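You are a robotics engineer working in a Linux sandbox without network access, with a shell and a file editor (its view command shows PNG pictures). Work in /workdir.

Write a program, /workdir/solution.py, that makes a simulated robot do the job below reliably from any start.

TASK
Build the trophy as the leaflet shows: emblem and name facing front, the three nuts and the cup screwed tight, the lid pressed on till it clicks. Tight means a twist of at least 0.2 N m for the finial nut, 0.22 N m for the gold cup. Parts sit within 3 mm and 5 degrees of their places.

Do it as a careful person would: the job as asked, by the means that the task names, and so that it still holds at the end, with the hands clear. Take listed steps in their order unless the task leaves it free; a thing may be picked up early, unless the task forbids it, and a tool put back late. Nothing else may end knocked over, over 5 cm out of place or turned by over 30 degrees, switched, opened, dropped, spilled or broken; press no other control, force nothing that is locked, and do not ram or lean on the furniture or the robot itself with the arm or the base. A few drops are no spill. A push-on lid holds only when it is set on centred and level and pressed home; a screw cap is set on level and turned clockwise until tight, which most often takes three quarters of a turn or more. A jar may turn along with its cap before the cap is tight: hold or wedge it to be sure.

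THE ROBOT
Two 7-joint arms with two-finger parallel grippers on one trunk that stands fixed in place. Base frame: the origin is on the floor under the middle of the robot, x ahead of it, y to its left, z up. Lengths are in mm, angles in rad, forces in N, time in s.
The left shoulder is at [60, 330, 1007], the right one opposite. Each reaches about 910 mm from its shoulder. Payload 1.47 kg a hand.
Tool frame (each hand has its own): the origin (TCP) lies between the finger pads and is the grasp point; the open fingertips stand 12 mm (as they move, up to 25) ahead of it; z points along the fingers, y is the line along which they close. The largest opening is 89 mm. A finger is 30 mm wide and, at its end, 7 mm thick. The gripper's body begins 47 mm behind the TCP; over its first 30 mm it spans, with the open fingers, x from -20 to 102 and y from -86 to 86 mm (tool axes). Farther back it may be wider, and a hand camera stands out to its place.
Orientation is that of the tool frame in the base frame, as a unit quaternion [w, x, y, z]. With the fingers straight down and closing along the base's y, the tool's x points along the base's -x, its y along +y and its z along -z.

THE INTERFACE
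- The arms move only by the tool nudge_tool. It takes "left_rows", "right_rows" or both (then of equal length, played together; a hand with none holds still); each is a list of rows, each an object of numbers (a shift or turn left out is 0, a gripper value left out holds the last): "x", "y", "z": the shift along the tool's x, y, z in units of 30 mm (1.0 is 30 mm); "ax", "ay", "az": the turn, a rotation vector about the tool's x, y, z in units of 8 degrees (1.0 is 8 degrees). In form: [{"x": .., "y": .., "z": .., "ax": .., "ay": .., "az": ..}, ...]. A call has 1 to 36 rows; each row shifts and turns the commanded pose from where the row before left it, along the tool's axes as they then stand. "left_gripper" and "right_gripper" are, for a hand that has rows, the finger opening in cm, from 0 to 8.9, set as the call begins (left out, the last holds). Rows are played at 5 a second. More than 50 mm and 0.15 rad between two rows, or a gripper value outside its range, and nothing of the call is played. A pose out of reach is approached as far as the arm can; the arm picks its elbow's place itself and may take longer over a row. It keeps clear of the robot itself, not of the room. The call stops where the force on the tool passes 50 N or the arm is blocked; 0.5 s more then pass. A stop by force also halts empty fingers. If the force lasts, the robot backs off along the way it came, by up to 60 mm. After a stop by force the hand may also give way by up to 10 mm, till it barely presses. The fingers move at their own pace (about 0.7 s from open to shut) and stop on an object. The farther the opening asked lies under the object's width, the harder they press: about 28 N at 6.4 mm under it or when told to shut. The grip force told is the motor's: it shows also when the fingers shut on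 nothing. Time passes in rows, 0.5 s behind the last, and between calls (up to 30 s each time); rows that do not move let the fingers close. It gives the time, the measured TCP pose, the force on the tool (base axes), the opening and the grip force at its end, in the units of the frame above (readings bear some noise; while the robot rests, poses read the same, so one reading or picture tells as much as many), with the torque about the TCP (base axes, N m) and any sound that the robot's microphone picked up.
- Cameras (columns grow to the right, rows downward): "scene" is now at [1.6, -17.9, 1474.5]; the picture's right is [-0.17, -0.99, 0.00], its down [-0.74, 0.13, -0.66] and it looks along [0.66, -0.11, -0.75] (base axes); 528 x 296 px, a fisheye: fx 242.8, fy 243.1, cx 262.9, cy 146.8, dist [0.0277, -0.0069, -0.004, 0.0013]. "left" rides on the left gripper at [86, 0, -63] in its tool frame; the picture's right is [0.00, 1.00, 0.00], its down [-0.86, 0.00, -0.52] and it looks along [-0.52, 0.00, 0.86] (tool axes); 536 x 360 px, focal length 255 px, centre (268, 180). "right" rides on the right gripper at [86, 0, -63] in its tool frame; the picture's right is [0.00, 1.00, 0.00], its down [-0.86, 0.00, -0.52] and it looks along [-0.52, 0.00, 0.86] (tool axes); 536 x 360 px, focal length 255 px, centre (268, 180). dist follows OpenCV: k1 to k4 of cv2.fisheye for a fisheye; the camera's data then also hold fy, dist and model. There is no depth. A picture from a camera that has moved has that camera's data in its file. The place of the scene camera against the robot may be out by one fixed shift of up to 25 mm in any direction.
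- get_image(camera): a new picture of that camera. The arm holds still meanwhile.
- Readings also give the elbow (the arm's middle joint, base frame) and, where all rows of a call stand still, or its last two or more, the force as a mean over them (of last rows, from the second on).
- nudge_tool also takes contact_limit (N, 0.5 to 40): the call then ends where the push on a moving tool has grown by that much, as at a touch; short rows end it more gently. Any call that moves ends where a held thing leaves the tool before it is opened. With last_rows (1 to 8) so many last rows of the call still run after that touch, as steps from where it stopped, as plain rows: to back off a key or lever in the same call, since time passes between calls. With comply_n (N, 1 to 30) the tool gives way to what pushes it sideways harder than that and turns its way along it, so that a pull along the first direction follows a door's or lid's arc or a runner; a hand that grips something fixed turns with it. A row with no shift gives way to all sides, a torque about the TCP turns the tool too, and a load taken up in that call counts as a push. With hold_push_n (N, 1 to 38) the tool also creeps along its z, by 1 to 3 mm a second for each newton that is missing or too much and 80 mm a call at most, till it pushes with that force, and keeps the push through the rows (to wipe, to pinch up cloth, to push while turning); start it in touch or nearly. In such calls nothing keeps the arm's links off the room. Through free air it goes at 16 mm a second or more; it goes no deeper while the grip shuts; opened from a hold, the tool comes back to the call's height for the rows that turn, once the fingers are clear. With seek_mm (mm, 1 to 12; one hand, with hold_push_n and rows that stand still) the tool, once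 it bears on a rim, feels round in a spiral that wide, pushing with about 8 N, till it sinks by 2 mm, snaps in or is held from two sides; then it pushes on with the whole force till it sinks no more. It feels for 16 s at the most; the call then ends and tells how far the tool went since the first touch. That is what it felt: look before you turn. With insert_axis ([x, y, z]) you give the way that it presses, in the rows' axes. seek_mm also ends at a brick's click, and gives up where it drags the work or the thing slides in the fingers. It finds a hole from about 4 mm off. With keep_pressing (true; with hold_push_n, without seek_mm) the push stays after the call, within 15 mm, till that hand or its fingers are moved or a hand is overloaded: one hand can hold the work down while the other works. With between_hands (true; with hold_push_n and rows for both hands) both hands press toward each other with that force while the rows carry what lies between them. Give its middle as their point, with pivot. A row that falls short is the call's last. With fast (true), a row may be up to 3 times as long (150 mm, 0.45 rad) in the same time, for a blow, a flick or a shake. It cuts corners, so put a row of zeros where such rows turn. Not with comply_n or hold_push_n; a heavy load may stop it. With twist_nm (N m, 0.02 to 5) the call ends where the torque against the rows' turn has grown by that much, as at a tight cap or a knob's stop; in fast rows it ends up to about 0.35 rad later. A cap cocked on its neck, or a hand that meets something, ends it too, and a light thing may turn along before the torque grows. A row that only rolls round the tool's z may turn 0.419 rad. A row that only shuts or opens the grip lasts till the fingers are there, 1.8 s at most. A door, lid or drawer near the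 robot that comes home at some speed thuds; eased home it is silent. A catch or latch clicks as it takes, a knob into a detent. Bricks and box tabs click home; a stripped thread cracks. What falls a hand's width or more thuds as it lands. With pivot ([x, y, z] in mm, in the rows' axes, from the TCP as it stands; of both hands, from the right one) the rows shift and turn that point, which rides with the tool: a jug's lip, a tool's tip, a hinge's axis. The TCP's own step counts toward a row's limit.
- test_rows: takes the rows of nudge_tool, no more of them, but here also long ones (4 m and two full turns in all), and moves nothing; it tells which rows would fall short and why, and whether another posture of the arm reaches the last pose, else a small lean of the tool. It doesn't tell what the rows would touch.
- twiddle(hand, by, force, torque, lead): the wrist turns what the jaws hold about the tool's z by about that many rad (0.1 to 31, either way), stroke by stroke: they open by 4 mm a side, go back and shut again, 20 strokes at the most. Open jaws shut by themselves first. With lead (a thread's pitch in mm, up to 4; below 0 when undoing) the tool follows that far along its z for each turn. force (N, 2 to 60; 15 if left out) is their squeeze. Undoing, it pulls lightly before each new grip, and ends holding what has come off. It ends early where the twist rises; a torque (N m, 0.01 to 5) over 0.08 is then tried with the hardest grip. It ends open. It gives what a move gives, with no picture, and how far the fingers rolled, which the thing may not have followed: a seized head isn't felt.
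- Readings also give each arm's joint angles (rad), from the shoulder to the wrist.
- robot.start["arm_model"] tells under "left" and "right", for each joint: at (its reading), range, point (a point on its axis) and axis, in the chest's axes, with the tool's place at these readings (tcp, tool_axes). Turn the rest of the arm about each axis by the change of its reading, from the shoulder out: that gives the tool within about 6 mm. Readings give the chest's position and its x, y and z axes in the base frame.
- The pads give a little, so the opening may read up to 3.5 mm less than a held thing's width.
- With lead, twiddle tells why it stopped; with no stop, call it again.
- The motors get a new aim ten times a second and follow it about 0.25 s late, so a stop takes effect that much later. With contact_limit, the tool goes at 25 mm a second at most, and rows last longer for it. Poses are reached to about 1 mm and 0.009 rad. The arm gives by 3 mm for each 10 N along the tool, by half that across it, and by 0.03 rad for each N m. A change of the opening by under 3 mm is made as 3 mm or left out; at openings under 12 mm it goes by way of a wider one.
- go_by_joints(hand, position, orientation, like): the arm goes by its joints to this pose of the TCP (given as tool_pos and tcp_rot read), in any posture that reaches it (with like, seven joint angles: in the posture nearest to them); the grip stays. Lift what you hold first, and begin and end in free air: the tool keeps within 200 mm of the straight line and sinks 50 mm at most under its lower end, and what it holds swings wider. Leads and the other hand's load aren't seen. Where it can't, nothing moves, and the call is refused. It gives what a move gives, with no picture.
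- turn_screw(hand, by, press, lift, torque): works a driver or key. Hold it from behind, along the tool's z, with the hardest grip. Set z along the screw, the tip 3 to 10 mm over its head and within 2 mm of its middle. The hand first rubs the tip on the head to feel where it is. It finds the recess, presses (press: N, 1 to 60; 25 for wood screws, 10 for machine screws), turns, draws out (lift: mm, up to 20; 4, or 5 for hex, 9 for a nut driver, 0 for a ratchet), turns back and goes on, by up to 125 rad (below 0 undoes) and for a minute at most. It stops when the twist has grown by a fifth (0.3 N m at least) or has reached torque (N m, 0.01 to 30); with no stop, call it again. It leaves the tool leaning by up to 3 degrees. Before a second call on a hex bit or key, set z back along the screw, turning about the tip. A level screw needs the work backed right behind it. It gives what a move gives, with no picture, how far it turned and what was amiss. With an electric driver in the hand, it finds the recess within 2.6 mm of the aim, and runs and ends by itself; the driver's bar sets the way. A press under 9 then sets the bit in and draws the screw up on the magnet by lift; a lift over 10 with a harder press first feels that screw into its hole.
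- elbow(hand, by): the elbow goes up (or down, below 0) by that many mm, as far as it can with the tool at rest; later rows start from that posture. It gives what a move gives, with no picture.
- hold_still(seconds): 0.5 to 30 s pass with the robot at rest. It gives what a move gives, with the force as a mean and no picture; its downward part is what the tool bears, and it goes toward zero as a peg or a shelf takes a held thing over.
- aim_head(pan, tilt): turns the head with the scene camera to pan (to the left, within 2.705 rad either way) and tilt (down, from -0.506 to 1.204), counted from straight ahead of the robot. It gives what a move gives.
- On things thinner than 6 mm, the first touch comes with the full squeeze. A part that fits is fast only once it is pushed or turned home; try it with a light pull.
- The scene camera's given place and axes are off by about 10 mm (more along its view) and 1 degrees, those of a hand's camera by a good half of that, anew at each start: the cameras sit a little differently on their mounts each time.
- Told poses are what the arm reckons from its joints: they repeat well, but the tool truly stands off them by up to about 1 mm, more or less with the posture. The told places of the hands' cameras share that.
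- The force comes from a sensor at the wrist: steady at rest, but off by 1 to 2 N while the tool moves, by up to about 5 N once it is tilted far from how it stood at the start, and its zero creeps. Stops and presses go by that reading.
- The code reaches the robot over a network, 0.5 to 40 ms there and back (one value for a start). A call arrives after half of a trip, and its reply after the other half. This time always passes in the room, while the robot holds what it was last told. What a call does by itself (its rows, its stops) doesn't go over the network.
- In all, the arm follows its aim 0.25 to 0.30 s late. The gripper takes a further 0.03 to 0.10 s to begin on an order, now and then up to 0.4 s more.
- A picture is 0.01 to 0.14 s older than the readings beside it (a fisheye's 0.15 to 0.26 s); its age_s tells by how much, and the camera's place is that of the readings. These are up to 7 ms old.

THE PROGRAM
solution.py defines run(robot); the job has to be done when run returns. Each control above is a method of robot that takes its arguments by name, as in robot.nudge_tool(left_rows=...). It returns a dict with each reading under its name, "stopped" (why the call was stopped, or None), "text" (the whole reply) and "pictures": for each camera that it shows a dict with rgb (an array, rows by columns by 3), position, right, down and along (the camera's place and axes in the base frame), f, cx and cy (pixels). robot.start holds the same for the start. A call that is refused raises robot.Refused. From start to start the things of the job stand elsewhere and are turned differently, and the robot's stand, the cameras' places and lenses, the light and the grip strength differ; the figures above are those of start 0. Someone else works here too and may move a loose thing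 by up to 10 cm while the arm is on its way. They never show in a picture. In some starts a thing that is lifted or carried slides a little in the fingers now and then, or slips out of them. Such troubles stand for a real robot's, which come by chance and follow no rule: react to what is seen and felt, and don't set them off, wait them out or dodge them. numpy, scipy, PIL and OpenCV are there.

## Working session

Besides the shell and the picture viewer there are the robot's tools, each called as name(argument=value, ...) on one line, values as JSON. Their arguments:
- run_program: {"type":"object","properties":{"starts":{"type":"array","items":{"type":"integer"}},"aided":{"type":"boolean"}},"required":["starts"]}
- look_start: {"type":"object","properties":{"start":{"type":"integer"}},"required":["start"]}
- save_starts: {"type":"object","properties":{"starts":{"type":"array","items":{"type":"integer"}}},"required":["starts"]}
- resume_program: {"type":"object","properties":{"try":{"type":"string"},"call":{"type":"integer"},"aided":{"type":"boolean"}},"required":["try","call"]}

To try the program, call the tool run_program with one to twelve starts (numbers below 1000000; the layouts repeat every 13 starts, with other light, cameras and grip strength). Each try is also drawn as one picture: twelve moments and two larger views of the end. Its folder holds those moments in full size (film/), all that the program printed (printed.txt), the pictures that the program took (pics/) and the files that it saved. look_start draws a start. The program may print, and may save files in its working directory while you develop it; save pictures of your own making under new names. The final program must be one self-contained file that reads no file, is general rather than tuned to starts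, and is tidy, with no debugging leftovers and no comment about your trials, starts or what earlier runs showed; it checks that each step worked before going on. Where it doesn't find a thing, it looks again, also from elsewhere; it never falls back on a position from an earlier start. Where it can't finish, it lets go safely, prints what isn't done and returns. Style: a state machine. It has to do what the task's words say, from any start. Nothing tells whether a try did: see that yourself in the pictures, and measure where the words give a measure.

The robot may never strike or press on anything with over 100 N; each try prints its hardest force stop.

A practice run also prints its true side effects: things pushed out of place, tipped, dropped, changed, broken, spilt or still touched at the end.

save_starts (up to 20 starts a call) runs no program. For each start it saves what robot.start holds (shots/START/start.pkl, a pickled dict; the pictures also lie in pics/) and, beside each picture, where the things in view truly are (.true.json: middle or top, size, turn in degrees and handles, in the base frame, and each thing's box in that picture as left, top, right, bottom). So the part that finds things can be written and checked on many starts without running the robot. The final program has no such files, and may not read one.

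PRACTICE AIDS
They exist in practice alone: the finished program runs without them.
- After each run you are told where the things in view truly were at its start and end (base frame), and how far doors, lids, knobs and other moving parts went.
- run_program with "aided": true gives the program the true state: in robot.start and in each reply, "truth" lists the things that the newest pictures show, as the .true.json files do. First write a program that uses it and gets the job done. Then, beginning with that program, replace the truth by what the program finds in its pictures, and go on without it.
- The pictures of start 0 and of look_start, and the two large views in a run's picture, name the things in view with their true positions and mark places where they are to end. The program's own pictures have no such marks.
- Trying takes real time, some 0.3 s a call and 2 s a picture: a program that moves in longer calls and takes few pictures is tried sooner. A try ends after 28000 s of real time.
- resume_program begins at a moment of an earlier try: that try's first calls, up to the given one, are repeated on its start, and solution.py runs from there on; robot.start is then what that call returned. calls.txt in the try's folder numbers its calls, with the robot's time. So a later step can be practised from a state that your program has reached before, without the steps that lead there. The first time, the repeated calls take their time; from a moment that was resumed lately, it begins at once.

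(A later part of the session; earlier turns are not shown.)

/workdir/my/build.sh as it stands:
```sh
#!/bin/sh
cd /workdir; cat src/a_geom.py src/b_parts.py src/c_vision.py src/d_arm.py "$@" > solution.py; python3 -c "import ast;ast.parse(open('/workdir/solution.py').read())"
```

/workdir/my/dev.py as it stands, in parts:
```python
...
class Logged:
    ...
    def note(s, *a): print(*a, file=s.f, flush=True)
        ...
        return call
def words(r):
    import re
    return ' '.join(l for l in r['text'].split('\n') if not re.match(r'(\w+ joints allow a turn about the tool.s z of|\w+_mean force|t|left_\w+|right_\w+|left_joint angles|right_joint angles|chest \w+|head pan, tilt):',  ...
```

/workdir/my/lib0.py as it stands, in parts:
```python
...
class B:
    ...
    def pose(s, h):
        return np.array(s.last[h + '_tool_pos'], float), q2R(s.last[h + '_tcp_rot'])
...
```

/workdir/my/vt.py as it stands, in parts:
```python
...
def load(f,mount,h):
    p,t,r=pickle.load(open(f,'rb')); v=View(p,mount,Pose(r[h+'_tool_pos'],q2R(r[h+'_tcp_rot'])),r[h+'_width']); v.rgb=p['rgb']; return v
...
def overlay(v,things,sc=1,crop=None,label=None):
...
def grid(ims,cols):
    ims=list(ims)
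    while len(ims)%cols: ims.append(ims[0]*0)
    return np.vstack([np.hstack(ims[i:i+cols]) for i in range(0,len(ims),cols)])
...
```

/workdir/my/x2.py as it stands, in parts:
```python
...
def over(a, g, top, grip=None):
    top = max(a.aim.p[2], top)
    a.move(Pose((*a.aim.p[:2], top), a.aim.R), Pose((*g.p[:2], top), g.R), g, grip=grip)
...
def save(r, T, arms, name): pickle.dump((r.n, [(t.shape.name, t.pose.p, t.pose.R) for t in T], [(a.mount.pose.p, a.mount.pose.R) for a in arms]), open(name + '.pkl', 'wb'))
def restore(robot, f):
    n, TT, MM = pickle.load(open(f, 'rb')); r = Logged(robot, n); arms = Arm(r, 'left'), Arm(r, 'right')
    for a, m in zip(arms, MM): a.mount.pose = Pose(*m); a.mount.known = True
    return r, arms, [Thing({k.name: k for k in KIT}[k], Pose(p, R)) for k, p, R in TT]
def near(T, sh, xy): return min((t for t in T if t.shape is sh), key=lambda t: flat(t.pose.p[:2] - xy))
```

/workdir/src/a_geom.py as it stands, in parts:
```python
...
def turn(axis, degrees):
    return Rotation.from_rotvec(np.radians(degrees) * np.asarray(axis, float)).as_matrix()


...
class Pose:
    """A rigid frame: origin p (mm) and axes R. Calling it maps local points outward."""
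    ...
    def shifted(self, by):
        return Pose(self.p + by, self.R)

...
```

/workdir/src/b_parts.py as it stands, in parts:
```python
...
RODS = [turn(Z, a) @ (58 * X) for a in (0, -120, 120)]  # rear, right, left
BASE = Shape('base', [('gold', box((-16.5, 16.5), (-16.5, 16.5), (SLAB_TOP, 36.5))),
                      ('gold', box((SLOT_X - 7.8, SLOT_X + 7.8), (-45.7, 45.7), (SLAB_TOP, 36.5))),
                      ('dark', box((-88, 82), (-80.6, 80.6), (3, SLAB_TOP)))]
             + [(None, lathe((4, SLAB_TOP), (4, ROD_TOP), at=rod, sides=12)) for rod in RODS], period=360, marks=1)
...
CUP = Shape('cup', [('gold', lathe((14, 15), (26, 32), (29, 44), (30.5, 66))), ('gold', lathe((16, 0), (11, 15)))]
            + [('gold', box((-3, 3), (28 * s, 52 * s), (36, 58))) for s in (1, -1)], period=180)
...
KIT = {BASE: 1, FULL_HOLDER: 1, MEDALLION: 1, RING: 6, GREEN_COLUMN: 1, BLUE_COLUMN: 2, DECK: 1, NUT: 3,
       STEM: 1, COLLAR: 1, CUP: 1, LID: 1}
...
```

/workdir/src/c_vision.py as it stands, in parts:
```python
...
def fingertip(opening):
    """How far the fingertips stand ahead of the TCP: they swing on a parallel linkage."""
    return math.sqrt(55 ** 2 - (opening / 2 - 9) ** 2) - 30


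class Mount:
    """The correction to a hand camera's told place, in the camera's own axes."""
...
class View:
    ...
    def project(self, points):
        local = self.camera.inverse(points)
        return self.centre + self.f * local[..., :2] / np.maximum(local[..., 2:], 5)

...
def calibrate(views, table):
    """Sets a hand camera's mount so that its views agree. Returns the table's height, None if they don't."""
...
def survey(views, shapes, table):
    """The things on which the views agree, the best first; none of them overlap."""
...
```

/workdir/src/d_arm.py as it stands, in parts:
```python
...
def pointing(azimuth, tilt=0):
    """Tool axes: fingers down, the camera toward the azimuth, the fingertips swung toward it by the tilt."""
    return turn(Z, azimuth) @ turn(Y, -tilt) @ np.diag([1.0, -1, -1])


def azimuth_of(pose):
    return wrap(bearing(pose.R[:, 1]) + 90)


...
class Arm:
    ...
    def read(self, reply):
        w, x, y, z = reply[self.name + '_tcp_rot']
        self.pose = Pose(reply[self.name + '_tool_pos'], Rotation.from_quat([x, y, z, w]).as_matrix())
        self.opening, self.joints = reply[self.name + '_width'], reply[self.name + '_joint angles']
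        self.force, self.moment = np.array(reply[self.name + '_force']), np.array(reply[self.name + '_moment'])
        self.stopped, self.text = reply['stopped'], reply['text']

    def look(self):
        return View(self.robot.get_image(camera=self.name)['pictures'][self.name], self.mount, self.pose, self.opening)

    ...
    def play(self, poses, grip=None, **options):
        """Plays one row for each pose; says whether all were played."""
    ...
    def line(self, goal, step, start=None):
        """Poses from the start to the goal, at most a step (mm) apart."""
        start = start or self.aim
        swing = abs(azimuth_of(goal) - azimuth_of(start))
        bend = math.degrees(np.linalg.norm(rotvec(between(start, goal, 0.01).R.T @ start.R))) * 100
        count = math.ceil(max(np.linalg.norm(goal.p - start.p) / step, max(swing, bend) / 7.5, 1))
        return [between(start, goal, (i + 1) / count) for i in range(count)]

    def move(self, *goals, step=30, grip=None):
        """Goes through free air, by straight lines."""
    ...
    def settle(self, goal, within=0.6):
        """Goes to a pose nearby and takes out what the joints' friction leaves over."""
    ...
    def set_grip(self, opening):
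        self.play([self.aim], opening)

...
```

```bash
cd /workdir; d=$(ls -d runs/* | tail -1); echo $d; cut -c1-420 $d/log.txt; grep -v -E "^(left|right)_|chest|head" $d/printed.txt | tail -25 | cut -c1-400
```

```text
runs/015_start0
285 nudge r rows=20 gripper=4.8 -> [592.8, -182.8, 821.7] F [0.1, 0.1, -0.3] Mz -0.03 w 47.5 j6 0.838 t 476.5  | 
286 picture right
relook nut [(0.8805970149253731, 67)] [0.25 0.52 0.  ] 0.0
287 nudge r rows=4 -> [594.5, -182.0, 775.6] F [0.2, -0.2, -0.6] Mz -0.03 w 47.5 j6 0.745 t 477.9  | 
288 nudge r rows=1 -> [593.3, -181.8, 775.7] F [0.4, 0.0, -0.6] Mz -0.03 w 47.5 j6 0.738 t 478.6  | 
289 nudge r rows=1 -> [594.3, -182.0, 774.4] F [0.3, -0.1, -0.4] Mz -0.02 w 47.5 j6 0.737 t 479.4  | 
290 nudge r rows=2 contact_limit=6 -> [593.8, -182.1, 766.8] F [-0.1, 0.0, -0.5] Mz -0.03 w 47.5 j6 0.721 t 480.3  | 
291 nudge r rows=1 gripper=1.8 -> [593.7, -182.0, 766.9] F [0.3, -0.1, -0.5] Mz -0.03 w 25.8 j6 0.726 t 482.0  | 
292 nudge r rows=3 -> [593.8, -182.9, 806.3] F [-0.5, -0.3, -1.6] Mz -0.03 w 25.8 j6 0.817 t 483.1  | 
293 picture right
in hand nut [(0.9807692307692307, 52)] [0.09 0.31 0.02] [-0.  -0.2 -0. ] [ 0.24  0.21 26.92]
294 nudge r rows=20 -> [606.9, -102.6, 921.2] F [0.2, 0.0, -1.0] Mz -0.02 w 25.8 j6 1.105 t 487.9  | 
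295 picture right
in hand nut [(0.9807692307692307, 52)] [-0.43  0.08 -0.02] [ 0.   0.1 -0. ] [-0.19  0.29 26.91]
296 nudge r rows=1 -> [607.7, -102.7, 911.4] F [0.0, 0.2, -0.7] Mz -0.03 w 25.8 j6 1.082 t 488.8  | 
miss [-0.26 -0.37  0.49]
297 nudge r rows=14 contact_limit=4 -> [607.1, -103.3, 908.3] F [-0.3, -0.4, -0.2] Mz -0.03 w 25.5 j6 1.073 t 490.5 stopped in row 6 (right hand): the force on the tool changed by as much as was asked; the commanded pose now lies on the row's line, as far along as the tool got | stopped in row 6 (right hand): the force on the tool changed by as much as was asked; the commanded pose now lies on the row's line, as far 
ends [-0.74 -0.91  0.39]
298 picture right
299 twidd r by=12 force=25 torque=0.3 lead=1.5 -> [607.1, -103.0, 907.0] F [-0.1, -0.1, -0.5] Mz -0.01 w 38.4 j6 1.084 t 531.3  | fingers rolled: 12.008 strokes: 5
300 picture right
301 twidd r by=12 force=25 torque=0.3 lead=1.5 -> [607.2, -103.2, 905.2] F [-0.2, 0.1, -0.6] Mz -0.03 w 38.4 j6 1.082 t 581.2  | fingers rolled: 12.008 strokes: 5
302 picture right
303 nudge r rows=3 gripper=5.0 -> [606.5, -104.2, 975.0] F [-0.3, 0.3, -0.7] Mz -0.03 w 50.5 j6 1.25 t 582.4  | 
304 picture right
305 nudge r rows=12 gripper=4.8 -> [592.1, -243.5, 821.4] F [-0.3, 0.5, -0.4] Mz -0.03 w 47.1 j6 0.791 t 585.6  | 
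306 picture right
relook nut [(0.8955223880597015, 67)] [0.28 0.36 0.  ] 0.0
307 nudge r rows=4 -> [592.2, -243.6, 774.8] F [-0.1, 0.4, -0.4] Mz -0.02 w 47.1 j6 0.686 t 587.0  | 
308 nudge r rows=2 contact_limit=6 -> [591.8, -243.4, 767.1] F [-0.3, 0.3, -0.5] Mz -0.02 w 47.1 j6 0.67 t 587.9  | 
309 nudge r rows=1 gripper=1.8 -> [593.2, -242.6, 767.2] F [-0.2, 0.1, -0.4] Mz -0.02 w 25.8 j6 0.672 t 589.6  | 
310 nudge r rows=3 -> [592.0, -243.5, 807.5] F [-0.4, -0.1, -1.0] Mz -0.04 w 25.8 j6 0.759 t 590.7  | 
311 picture right
in hand nut [(0.9019607843137255, 51)] [-0.63 -1.24  0.02] [-0. -0. -0.] [ 0.49  0.05 27.21]
312 nudge r rows=15 -> [607.1, -1.3, 921.4] F [-0.1, 0.3, -1.4] Mz -0.02 w 25.8 j6 1.216 t 594.5  | 
313 picture right
in hand nut [(1.0, 52)] [-0.09  0.27  0.04] [ 0.  -0.3 -0. ] [ 0.4   0.32 27.25]
314 nudge r rows=1 -> [607.5, -1.7, 911.5] F [-0.3, 0.0, -1.0] Mz -0.03 w 25.8 j6 1.183 t 595.4  | 
315 nudge r rows=1 -> [607.4, -1.4, 911.2] F [-0.4, 0.2, -1.0] Mz -0.03 w 25.8 j6 1.185 t 596.1  | 
316 nudge r rows=1 -> [606.1, -1.2, 911.0] F [-0.2, 0.2, -1.0] Mz -0.02 w 25.8 j6 1.182 t 596.9  | 
317 nudge r rows=1 -> [607.4, -2.2, 911.4] F [-0.5, 0.4, -0.9] Mz -0.03 w 25.8 j6 1.196 t 597.6  | 
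miss [ 0.66 -0.6   0.15]
318 nudge r rows=14 contact_limit=4 -> [605.9, -1.1, 908.0] F [-1.4, 2.5, -2.0] Mz -0.05 w 25.5 j6 1.197 t 599.0 stopped in row 4 (right hand): the force on the tool changed by as much as was asked; the commanded pose now lies on the row's line, as far along as the tool got | stopped in row 4 (right hand): the force on the tool changed by as much as was asked; the commanded pose now lies on the row's line, as far alo
ends [-1.21  0.46 -0.25]
319 picture right
320 nudge r rows=4 twist_nm=0.3 hold_push_n=4 -> [606.3, -1.5, 907.8] F [-6.0, -1.2, 4.7] Mz 0.0 w 25.5 j6 1.182 t 600.4  | 
z 140.55003674198815 [-0.08  0.    0.  ]
321 nudge r rows=1 gripper=3.6 -> [606.3, -1.5, 907.9] F [-0.3, 0.0, -0.5] Mz -0.03 w 36.5 j6 1.182 t 601.8  | 
322 nudge r rows=3 -> [606.8, -1.8, 904.2] F [-0.4, 0.0, -0.4] Mz -0.03 w 36.5 j6 1.18 t 603.0  | 
323 nudge r rows=1 gripper=1.5 -> [606.5, -2.1, 904.1] F [-2.3, -1.2, -0.4] Mz -0.02 w 25.5 j6 1.182 t 604.0  | 
324 nudge r rows=4 twist_nm=0.3 hold_push_n=4 -> [605.9, -2.1, 903.7] F [-6.0, -3.4, 4.5] Mz -0.01 w 25.5 j6 1.173 t 605.3  | 
z 136.4507754957649 [-0.04 -0.04 -0.01]
325 nudge r rows=1 gripper=3.6 -> [605.9, -2.1, 903.7] F [-0.5, 0.1, 0.0] Mz -0.04 w 35.7 j6 1.171 t 606.7  | 
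326 nudge r rows=3 -> [606.5, -1.4, 900.7] F [-0.2, 0.2, -0.4] Mz -0.03 w 35.7 j6 1.173 t 607.8  | 
327 nudge r rows=1 gripper=1.5 -> [606.3, -1.8, 901.1] F [-2.6, -1.1, 0.0] Mz -0.01 w 25.5 j6 1.176 t 608.8  | 
328 nudge r rows=4 twist_nm=0.3 hold_push_n=4 -> [606.2, -1.9, 900.9] F [-6.1, -2.3, 4.0] Mz -0.01 w 25.5 j6 1.159 t 610.2  | 
z 133.64885524182148 [-0.1  -0.07 -0.01]
329 nudge r rows=1 gripper=3.6 -> [606.1, -1.9, 900.9] F [-0.6, 0.2, -0.7] Mz -0.04 w 35.7 j6 1.157 t 611.6  | 
330 nudge r rows=3 -> [607.4, -1.7, 897.6] F [-0.3, -0.2, -0.5] Mz -0.02 w 35.7 j6 1.162 t 612.9  | 
331 nudge r rows=1 gripper=1.5 -> [606.6, -2.5, 898.4] F [-3.2, -1.3, 1.8] Mz -0.01 w 25.1 j6 1.164 t 614.0  | 
332 nudge r rows=4 twist_nm=0.3 hold_push_n=4 -> [605.9, -2.3, 898.2] F [-5.5, -4.7, 5.3] Mz 0.0 w 25.1 j6 1.161 t 615.4  | 
z 130.94948150560424 [-0.08  0.01  0.  ]
333 nudge r rows=1 gripper=3.6 -> [605.9, -2.3, 898.2] F [-0.4, 0.3, -0.5] Mz -0.02 w 36.1 j6 1.161 t 616.8  | 
334 nudge r rows=3 -> [607.1, -2.2, 897.6] F [-1.3, -0.4, 3.6] Mz -0.09 w 36.1 j6 1.159 t 617.9  | 
335 nudge r rows=1 gripper=1.5 -> [606.6, -2.3, 898.3] F [-4.5, -2.2, 6.0] Mz -0.05 w 25.5 j6 1.157 t 619.0  | 
336 nudge r rows=4 twist_nm=0.3 hold_push_n=4 -> [606.1, -2.2, 898.2] F [-3.8, -3.1, 4.0] Mz 0.02 w 25.5 j6 1.161 t 620.4  | 
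z 130.94948150560424 [-0.13 -0.09  0.02]
337 nudge r rows=1 gripper=3.6 -> [605.9, -2.0, 898.0] F [-0.4, 0.0, -0.6] Mz -0.02 w 35.3 j6 1.161 t 621.8  | 
338 nudge r rows=3 -> [607.2, -1.9, 897.9] F [-0.8, 0.4, 1.7] Mz -0.03 w 35.3 j6 1.152 t 622.9  | 
339 nudge r rows=1 gripper=1.5 -> [606.6, -2.2, 898.3] F [-3.4, -1.3, 3.7] Mz -0.03 w 25.5 j6 1.159 t 624.0  | 
340 nudge r rows=4 twist_nm=0.3 hold_push_n=4 -> [606.2, -2.1, 898.2] F [-5.5, -2.7, 4.8] Mz 0.0 w 25.5 j6 1.161 t 625.4  | 
z 130.9494838098807 [-0.13 -0.1   0.  ]
341 nudge r rows=1 gripper=3.6 -> [606.1, -2.1, 898.1] F [-0.3, 0.1, -1.0] Mz -0.02 w 35.7 j6 1.157 t 626.8  | 
342 nudge r rows=3 -> [606.7, -1.6, 897.6] F [-1.3, 0.8, 4.1] Mz 0.03 w 35.7 j6 1.159 t 627.9  | 
343 nudge r rows=1 gripper=1.5 -> [606.4, -2.0, 898.4] F [-1.7, -0.3, 2.5] Mz -0.04 w 25.5 j6 1.152 t 629.0  | 
344 nudge r rows=4 twist_nm=0.3 hold_push_n=4 -> [606.1, -1.9, 898.4] F [-5.2, -2.9, 4.3] Mz 0.0 w 25.5 j6 1.157 t 630.4  | 
z 131.14948334155463 [-0.14 -0.16  0.  ]
345 nudge r rows=1 gripper=3.6 -> [606.0, -1.9, 898.3] F [-0.3, -0.1, -0.6] Mz -0.03 w 36.1 j6 1.155 t 631.8  | 
346 nudge r rows=3 -> [607.3, -0.9, 897.6] F [-1.0, 0.9, 3.5] Mz -0.03 w 36.5 j6 1.157 t 632.9  | 
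347 nudge r rows=1 gripper=1.5 -> [606.6, -2.5, 898.3] F [-3.8, -2.3, 5.1] Mz -0.01 w 25.5 j6 1.159 t 634.0  | 
348 nudge r rows=4 twist_nm=0.3 hold_push_n=4 -> [605.9, -2.4, 898.3] F [-6.0, -2.6, 5.2] Mz 0.0 w 25.5 j6 1.154 t 635.4  | 
z 131.04884181316322 [-0.1  -0.11  0.  ]
349 nudge r rows=1 gripper=3.6 -> [605.8, -2.5, 898.1] F [-0.4, 0.3, -0.5] Mz -0.03 w 35.7 j6 1.154 t 636.7  | 
350 nudge r rows=3 -> [607.2, -1.4, 897.9] F [-0.7, 0.4, 1.4] Mz -0.02 w 35.7 j6 1.159 t 637.9  | 
351 nudge r rows=1 gripper=1.5 -> [606.5, -2.1, 898.3] F [-3.7, -2.0, 3.3] Mz -0.04 w 25.5 j6 1.161 t 639.0  | 
352 picture right
353 nudge r rows=1 gripper=4.0 -> [606.4, -2.2, 898.0] F [-0.5, 0.1, -0.8] Mz -0.03 w 39.5 j6 1.159 t 640.5  | 
354 nudge r rows=3 gripper=5.0 -> [606.9, -2.0, 965.5] F [-1.0, 0.2, -1.5] Mz -0.02 w 49.8 j6 1.333 t 641.6  | 
355 picture right
t: 531.3
fingers rolled: 12.008
strokes: 5
t: 581.2
fingers rolled: 12.008
strokes: 5
t: 639.0
right joints allow a turn about the tool's z of: [1.745, -5.061]
```

```bash
cd /workdir; sed -i "s/def words(r):/def words(r):/" my/dev.py; cat > my/x6.py <<'E'
def run(robot):
    r, arms, T = restore(robot, '/workdir/runs/015_start0/s5.pkl'); L, a = arms
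    base = near(T, BASE, (0, 0))
    def tighten():
        for _ in range(3):
            a.read(r.twiddle(hand='right', by=31, force=25, torque=0.3, lead=1.25)); a.aim = a.pose
            if a.stopped or 'rolled: 31' not in a.text: break
        a.set_grip(0); r.note(a.moment)
        for k in range(6):
            a.play([Pose(a.aim.p, turn(Z, -1.5 * (i + 1)) @ a.aim.R) for i in range(2)], twist_nm=0.35); r.note('az', azimuth_of(a.pose), a.moment)
            if a.stopped or abs(a.moment[2]) > .35: break
        a.set_grip(40); a.move(a.aim.shifted(70 * Z), grip=50); a.look()
    for rod, h in ((1, 136), (2, 139)):
        g = Pose(base.pose(RODS[rod] + (h + 3 + fingertip(26)) * Z), pointing(20))
        over(a, g.shifted(30 * Z), 960, 45); a.settle(g); tighten()
    save(r, T, arms, 's6')
E
my/build.sh my/dev.py my/x2.py my/x6.py
```

```text
(no output)
```

resume_program(try="015_start0", call=355)

```text
start 0: the program ran to its end; ended at 803 s after 26 calls; force stops 0; side effects: none; picture: runs/016_start0/film.png
truly, at the start (base frame, mm): gold ring middle [610.0, 43.0, 746.0], turned -80.0 degrees; gold ring middle [735.0, 105.0, 746.0], turned -94.0 degrees; blue column middle [805.0, 133.0, 775.0], turned -73.0 degrees; gold ring middle [643.0, 120.0, 746.0], turned -88.0 degrees; gold ring middle [604.0, 177.0, 746.0], turned -105.0 degrees; blue column middle [742.0, 160.0, 775.0], turned -92.0 degrees; gold ring middle [590.0, 259.0, 746.0], turned -96.0 degrees; gold ring middle [687.0, 255.0, 746.0], turned -69.0 degrees; green column middle [768.0, 261.0, 775.0], turned -88.0 degrees; emblem medallion middle [800.0, 346.0, 768.0], turned -120.0 degrees; name plate middle [665.0, 365.0, 763.0], turned -94.0 degrees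; trophy deck middle [747.0, -228.0, 774.0], turned -83.0 degrees; cup stem middle [612.0, -295.0, 753.0], turned -101.0 degrees; finial nut middle [596.0, -123.0, 753.0], turned -65.0 degrees; finial nut middle [594.0, -182.0, 753.0], turned -85.0 degrees; finial nut middle [592.0, -243.0, 753.0], turned -113.0 degrees
truly, at the end (base frame, mm): blue column middle [608.0, -102.0, 816.0], turned -87.0 degrees; blue column middle [606.0, -1.0, 816.0], turned -105.0 degrees; emblem medallion middle [669.0, 279.0, 759.0], turned -95.0 degrees; name plate middle [563.0, -52.0, 786.0], turned -89.0 degrees; trophy deck middle [636.0, -52.0, 897.0], turned -89.0 degrees; cup stem middle [612.0, -295.0, 753.0], turned -101.0 degrees; finial nut middle [607.0, -102.0, 886.0], turned -168.0 degrees; finial nut middle [606.0, -2.0, 888.0], turned -171.0 degrees; gold cup middle [862.0, -428.0, 773.0], turned -69.0 degrees; cup lid middle [746.0, -378.0, 758.0], turned -119.0 degrees; trophy base middle [634.0, -52.0, 811.0], turned -89.0 degrees; plate holder middle [666.0, 367.0, 747.0], turned -94.0 degrees
```

```bash
cd /workdir; d=$(ls -d runs/* | tail -1); echo $d; cut -c1-420 $d/log.txt; grep -v -E "^(left|right)_|chest|head" $d/printed.txt | tail -25 | cut -c1-400
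```

```text
runs/016_start0
356 nudge r rows=14 gripper=4.5 -> [608.3, -103.0, 935.0] F [-0.3, 0.2, -0.2] Mz -0.03 w 44.5 j6 1.162 t 645.2  | 
357 nudge r rows=3 -> [607.9, -102.6, 904.1] F [-0.7, 0.0, -0.5] Mz -0.03 w 44.5 j6 1.087 t 646.3  | 
358 twidd r by=31 force=25 torque=0.3 lead=1.25 -> [607.8, -102.3, 901.1] F [-0.6, 0.3, -0.9] Mz -0.03 w 39.1 j6 1.08 t 718.1 the twist at the wrist rose to the torque asked for | fingers rolled: 17.069 strokes: 8 stopped: the twist at the wrist rose to the torque asked for
359 nudge r rows=1 gripper=0.0 -> [607.8, -102.3, 901.1] F [-1.5, -0.3, 0.1] Mz -0.03 w 25.5 j6 1.08 t 719.0  | 
[-0.02 -0.07 -0.03]
360 nudge r rows=2 twist_nm=0.35 -> [607.7, -102.3, 901.1] F [-0.6, -0.2, -0.6] Mz 0.28 w 25.5 j6 1.08 t 720.0  | 
az -27.905649476912203 [-0.03 -0.08  0.28]
361 nudge r rows=2 twist_nm=0.35 -> [607.6, -102.2, 901.1] F [-0.5, 0.3, -0.7] Mz 0.2 w 25.5 j6 1.079 t 720.9  | 
az -31.10339825120809 [-0.11 -0.03  0.2 ]
362 nudge r rows=2 twist_nm=0.35 -> [607.5, -102.2, 901.0] F [-0.7, -0.1, -0.9] Mz 0.2 w 25.5 j6 1.079 t 721.9  | 
az -34.07934521033263 [-0.03 -0.09  0.2 ]
363 nudge r rows=2 twist_nm=0.35 -> [607.5, -102.1, 901.0] F [-0.4, 0.3, -0.5] Mz 0.17 w 25.8 j6 1.077 t 722.8  | 
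az -37.087527242305555 [-0.02 -0.12  0.17]
364 nudge r rows=2 twist_nm=0.35 -> [607.5, -102.1, 901.0] F [0.1, 0.4, -0.9] Mz 0.15 w 25.8 j6 1.077 t 723.7  | 
az -40.240429033465176 [-0.02 -0.11  0.15]
365 nudge r rows=2 twist_nm=0.35 -> [607.5, -102.1, 900.9] F [0.0, 0.3, -0.7] Mz 0.15 w 25.8 j6 1.077 t 724.7  | 
az -43.32608775642211 [-0.03 -0.1   0.15]
366 nudge r rows=1 gripper=4.0 -> [607.5, -102.1, 900.9] F [-0.6, 0.1, -0.7] Mz -0.02 w 39.9 j6 1.077 t 725.6  | 
367 nudge r rows=3 gripper=5.0 -> [607.0, -102.2, 970.6] F [-0.5, 0.5, -1.2] Mz -0.02 w 50.2 j6 1.253 t 726.8  | 
368 picture right
369 nudge r rows=12 gripper=4.5 -> [606.9, -1.8, 936.8] F [-0.3, 0.3, -0.9] Mz -0.02 w 44.8 j6 1.272 t 730.0  | 
370 nudge r rows=3 -> [606.7, -2.3, 907.3] F [-0.7, -0.1, -0.5] Mz -0.02 w 44.8 j6 1.176 t 731.2  | 
371 twidd r by=31 force=25 torque=0.3 lead=1.25 -> [605.8, -2.0, 903.8] F [-0.2, 0.3, -0.7] Mz -0.02 w 38.8 j6 1.183 t 794.1  | fingers rolled: 18.326 strokes: 7
372 nudge r rows=1 gripper=0.0 -> [605.8, -2.0, 903.8] F [-0.3, 0.2, -0.6] Mz 0.0 w 25.8 j6 1.183 t 795.2  | 
[ 0.   -0.02  0.  ]
373 nudge r rows=2 twist_nm=0.35 -> [605.8, -2.0, 903.8] F [-0.4, 0.1, -0.7] Mz 0.0 w 25.8 j6 1.185 t 796.2  | 
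az -133.48210739381943 [-0.05 -0.09  0.  ]
374 nudge r rows=2 twist_nm=0.35 -> [605.8, -2.0, 903.8] F [-0.3, 0.2, -0.5] Mz -0.01 w 25.8 j6 1.185 t 797.1  | 
az -136.31168981543914 [-0.06 -0.06 -0.01]
375 nudge r rows=2 twist_nm=0.35 -> [605.8, -2.0, 903.8] F [-0.4, 0.3, -0.7] Mz 0.0 w 25.8 j6 1.187 t 798.1  | 
az -139.28974161630634 [-0.03 -0.05  0.  ]
376 nudge r rows=2 twist_nm=0.35 -> [605.7, -2.0, 903.8] F [-0.9, 0.5, -0.6] Mz -0.01 w 25.8 j6 1.189 t 799.0  | 
az -142.29601283068547 [-0.03 -0.11 -0.01]
377 nudge r rows=2 twist_nm=0.35 -> [605.7, -1.9, 903.8] F [-0.5, -0.1, -0.5] Mz -0.01 w 25.8 j6 1.189 t 800.0  | 
az -145.1959296978232 [-0.01 -0.08 -0.01]
378 nudge r rows=2 twist_nm=0.35 -> [605.7, -1.9, 903.8] F [-0.6, 0.3, -0.8] Mz -0.01 w 25.8 j6 1.19 t 800.9  | 
az -148.4238357199913 [-0.08 -0.1  -0.01]
379 nudge r rows=1 gripper=4.0 -> [605.7, -1.9, 903.7] F [-0.4, 0.3, -0.9] Mz -0.03 w 39.9 j6 1.19 t 801.8  | 
380 nudge r rows=3 gripper=5.0 -> [605.4, -3.4, 972.4] F [-0.5, 0.1, -1.5] Mz -0.03 w 50.2 j6 1.368 t 803.0  | 
381 picture right
```

```bash
cd /workdir; for d in 010_start0 010_start1 010_start11 010_start9 012_start0 013_start0 015_start0 016_start0; do echo $d; ls -l --time-style=full-iso runs/$d | awk '{print substr($7,1,8), $9}' | sort | sed -n '2p;3p;$p' | tr '\n' ';'; echo; done; ls -l --time-style=full-iso runs/016_start0 runs/015_start0 | awk '{print substr($7,1,8), $9}'; nproc; uptime; ps aux --sort=-%cpu | head -5 | cut -c1-200
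```

```text
010_start0
00:00:00 calls.txt;00:00:00 film.png;00:40:05 film;
010_start1
00:00:00 calls.txt;00:00:00 film.png;00:40:34 film;
010_start11
00:00:00 calls.txt;00:00:00 film.png;00:40:36 film;
010_start9
00:00:00 calls.txt;00:00:00 film.png;00:40:06 film;
012_start0
00:00:00 calls.txt;00:00:00 film.png;01:59:46 film;
013_start0
00:00:00 calls.txt;00:00:00 film.png;02:15:50 film;
015_start0
00:00:00 calls.txt;00:00:00 film.png;02:44:34 film;
016_start0
00:00:00 calls.txt;00:00:00 film.png;03:30:41 film;
 
 
00:00:00 calls.txt
02:44:34 film
00:00:00 film.png
02:44:06 log.txt
02:24:28 p0286_right.pkl
02:24:36 p0293_right.pkl
02:24:44 p0295_right.pkl
02:25:01 p0298_right.pkl
02:30:23 p0300_right.pkl
02:36:09 p0302_right.pkl
02:36:10 p0304_right.pkl
02:36:13 p0306_right.pkl
02:36:19 p0311_right.pkl
02:36:26 p0313_right.pkl
02:36:54 p0319_right.pkl
02:43:47 p0352_right.pkl
02:44:06 p0355_right.pkl
02:44:06 pics
02:43:46 printed.txt
02:44:06 s5.pkl
02:24:22 solution.py
 
 
 
00:00:00 calls.txt
03:30:41 film
00:00:00 film.png
03:29:58 log.txt
03:24:46 p0368_right.pkl
03:29:58 p0381_right.pkl
03:29:58 pics
02:46:38 printed.txt
03:29:58 s6.pkl
02:46:38 solution.py
2
 03:35:26 up  5:30,  0 users,  load average: 0.01, 0.00, 0.00
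USER       PID %CPU %MEM    VSZ   RSS TTY      STAT START   TIME COMMAND
root         1  0.2  0.3  65368 13344 ?        S<Ll Jan02   0:53 /process_api --firecracker-init --addr 0.0.0.0:2024 --max-ws-buffer-size 32768 --block-local-connections --log-vsock-port 5002 --contro
root      3195  0.1  0.0      0     0 ?        I    03:30   0:00 [kdamond.0]
root      2508  0.0  0.0      0     0 ?        I    01:40   0:00 [kworker/0:1-events]
```

```bash
cd /workdir; for s in 0 1 2 3 4 5 6 8 9 11; do echo -n "$s: "; ls -l --time-style=full-iso runs/010_start$s/*.pkl | awk '{print substr($7,1,8)}' | sort | sed -n '1p;$p' | tr '\n' ' '; tail -1 runs/010_start$s/calls.txt; done; ls -l --time-style=full-iso runs/012_start0/p0*.pkl | awk '{print substr($7,1,8), substr($9,18,4)}' | awk 'NR%5==1' | tr '\n' ';'; ls -l --time-style=full-iso runs/013_start0/{solution.py,p0*.pkl} | awk '{print substr($7,1,8), $9}'
```

```text
0: 00:39:31 00:39:58 28 46.4 s nudge_tool
1: 00:40:00 00:40:27 28 44.9 s nudge_tool
2: 00:39:31 00:39:57 28 42.5 s nudge_tool
3: 00:39:45 00:40:13 28 43.8 s nudge_tool
4: 00:39:45 00:40:12 28 42.5 s nudge_tool
5: 00:39:31 00:39:59 28 45.3 s nudge_tool
6: 00:39:45 00:40:13 28 44.8 s nudge_tool
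8: 00:39:46 00:40:15 28 44.4 s nudge_tool
9: 00:39:31 00:39:58 28 44.3 s nudge_tool
11: 00:40:02 00:40:30 28 45.7 s nudge_tool
01:50:43 0004;01:50:54 0014;01:51:13 0025;01:52:19 0048;01:52:50 0069;01:53:29 0097;01:54:08 0125;01:54:45 0153;01:55:48 0179;01:56:28 0200;01:57:30 0219;01:58:30 0246;02:14:56 runs/013_start0/p0265_right.pkl
02:14:58 runs/013_start0/p0267_right.pkl
02:15:00 runs/013_start0/p0269_right.pkl
02:15:06 runs/013_start0/p0275_right.pkl
02:15:10 runs/013_start0/p0277_right.pkl
02:15:11 runs/013_start0/p0279_right.pkl
02:15:27 runs/013_start0/p0281_right.pkl
02:15:32 runs/013_start0/p0284_right.pkl
02:05:23 runs/013_start0/solution.py
```

```bash
cd /workdir; cat > my/t4.py <<'E'
exec(open('/workdir/my/vt.py').read().split("if __name__")[0])
ims=[]
for s in (0,1,2,3):
    m=Mount(); vs=[load(f'/workdir/runs/010_start{s}/r{i:02d}.pkl',m,'right') for i in range(6)]
    calibrate(vs,740); T=[t for t in survey(vs,KIT,740) if t.shape is CUP]
    print(s,[(t.pose.p.round(1),round(t.pose.yaw,1)) for t in T])
    for i in (0,2,4,5):
        ims.append(overlay(vs[i],T[:1] if i==4 else [],3.2,crop=(T[0].middle,360)))
cv2.imwrite('/workdir/my/v.png',grid(ims,4))
E
python3 my/t4.py
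```

```text
0 [(array([ 862.3, -428. ,  740. ]), 20.7)]
1 [(array([ 781.2, -424.3,  740. ]), -15.5)]
2 [(array([ 851.8, -416.2,  740. ]), 26.7)]
3 [(array([ 839.6, -421.9,  740. ]), -13.4)]
```

View /workdir/my/v.png

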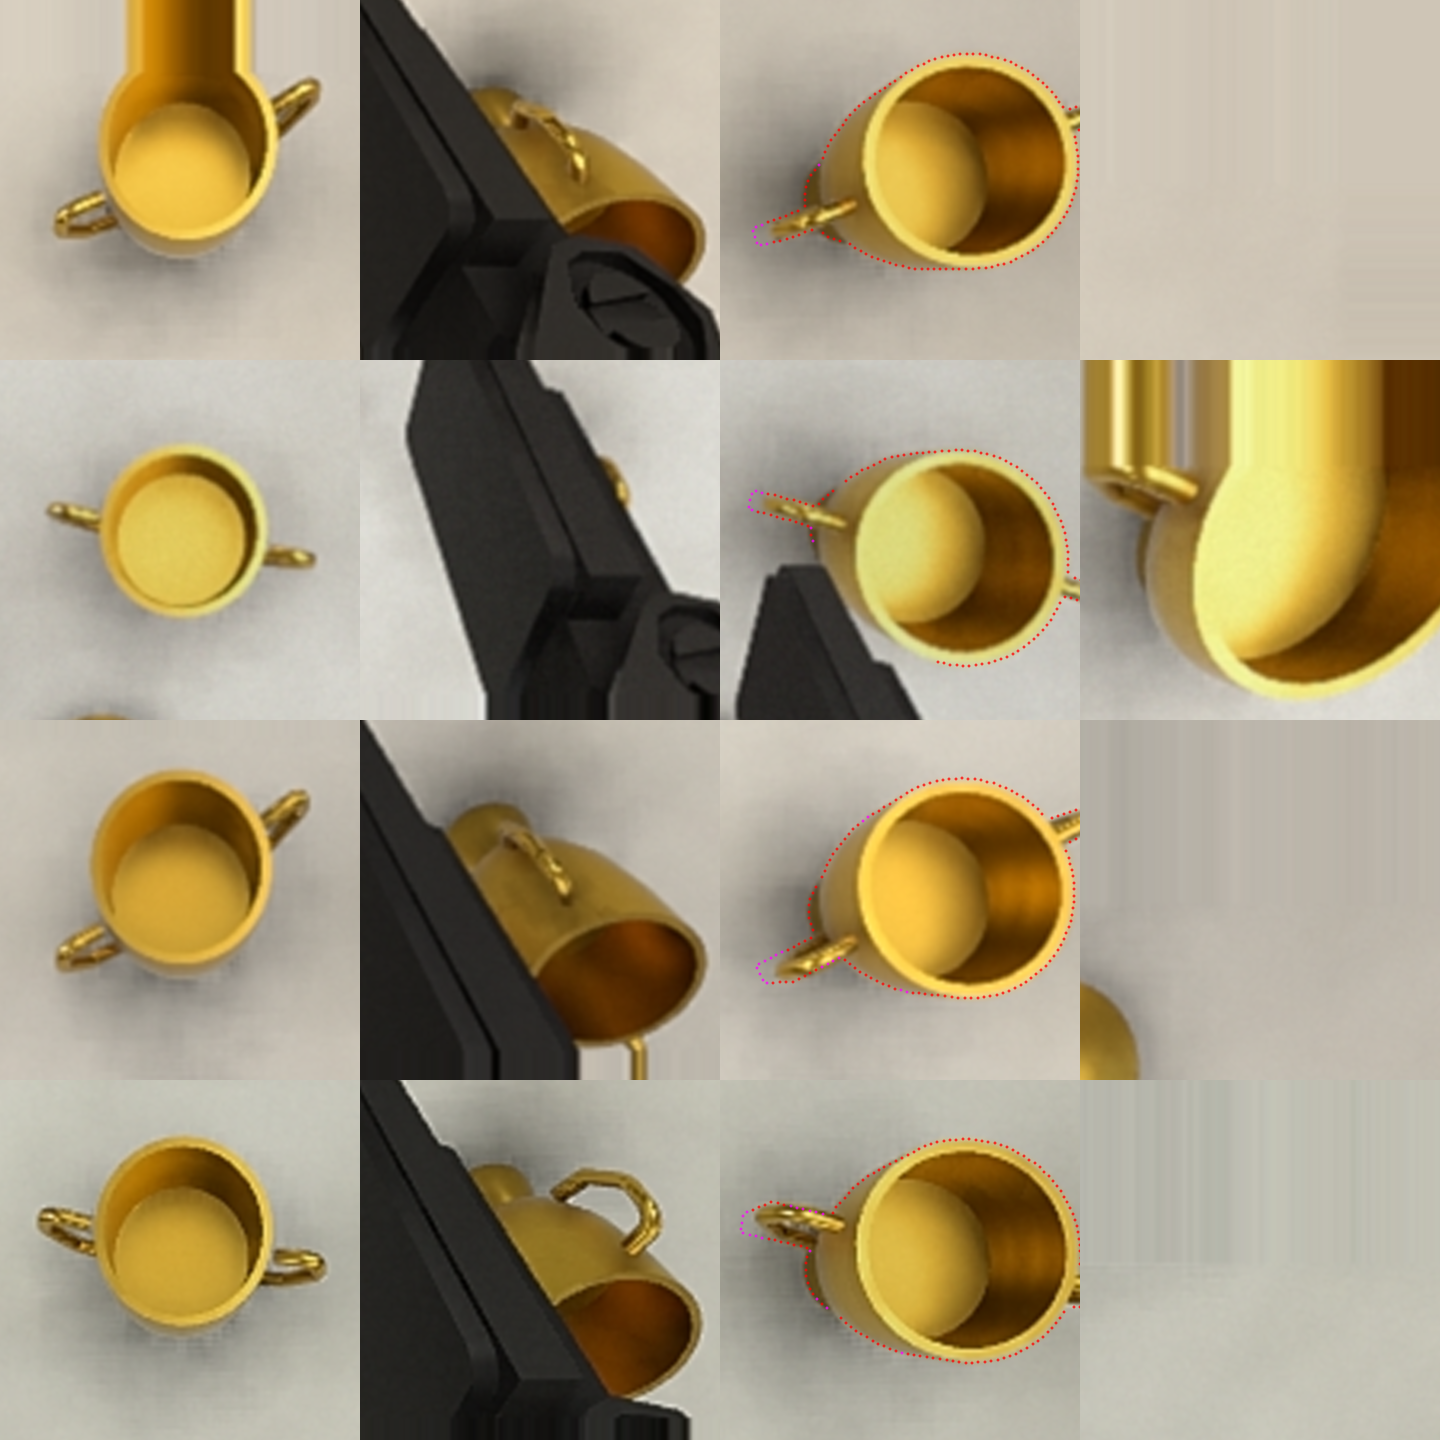

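```bash
cd /workdir; cat > my/t5.py <<'E'
exec(open('/workdir/my/vt.py').read().split("if __name__")[0])
# rectify views onto the plane of the handles
ims=[]
for s,i in ((3,2),(2,2),(0,2),(4,2),(5,2),(6,2),(8,2),(11,2)):
    m=Mount(); vs=[load(f'/workdir/runs/010_start{s}/r{k:02d}.pkl',m,'right') for k in range(6)]
    calibrate(vs,740); T=[t for t in survey(vs,KIT,740) if t.shape is CUP][0]
    ys,zs=np.meshgrid(np.arange(-60,60,1/6),np.arange(80,-5,-1/6))
    P=vs[i].project(T.pose(np.stack([0*ys,ys,zs],-1))).astype(np.float32)
    im=cv2.remap(vs[i].rgb[...,::-1],P[...,0],P[...,1],cv2.INTER_CUBIC)
    for z in range(0,80,10): cv2.line(im,(0,(80-z)*6),(720,(80-z)*6),(255,0,0),1); cv2.putText(im,str(z),(0,(80-z)*6),0,.5,(255,0,0))
    for y in range(-50,60,10): cv2.line(im,((y+60)*6,0),((y+60)*6,510),(255,0,0),1); cv2.putText(im,str(y),((y+60)*6,12),0,.5,(255,0,0))
    ims.append(im); print(s,T.pose.p,T.pose.yaw)
cv2.imwrite('/workdir/my/v.png',grid([ims[k] for k in (0,3,4,5,6,7)],2))
E
python3 my/t5.py
```

```text
3 [ 839.64507551 -421.9382328   740.        ] -13.364529288032749
2 [ 851.82010886 -416.15987269  740.        ] 26.685558134024497
0 [ 862.28402245 -427.97346527  740.        ] 20.68855162481014
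4 [ 912.83527035 -278.40507307  740.        ] -19.06133750439326
5 [ 890.51034042 -413.78239171  740.        ] 55.66327416820798
6 [ 843.04523634 -376.08654316  740.        ] -15.62200232791058
8 [ 792.49689593 -418.73537077  740.        ] 21.227164293117973
11 [ 893.79633308 -347.50582019  740.        ] 9.677325079848705
```

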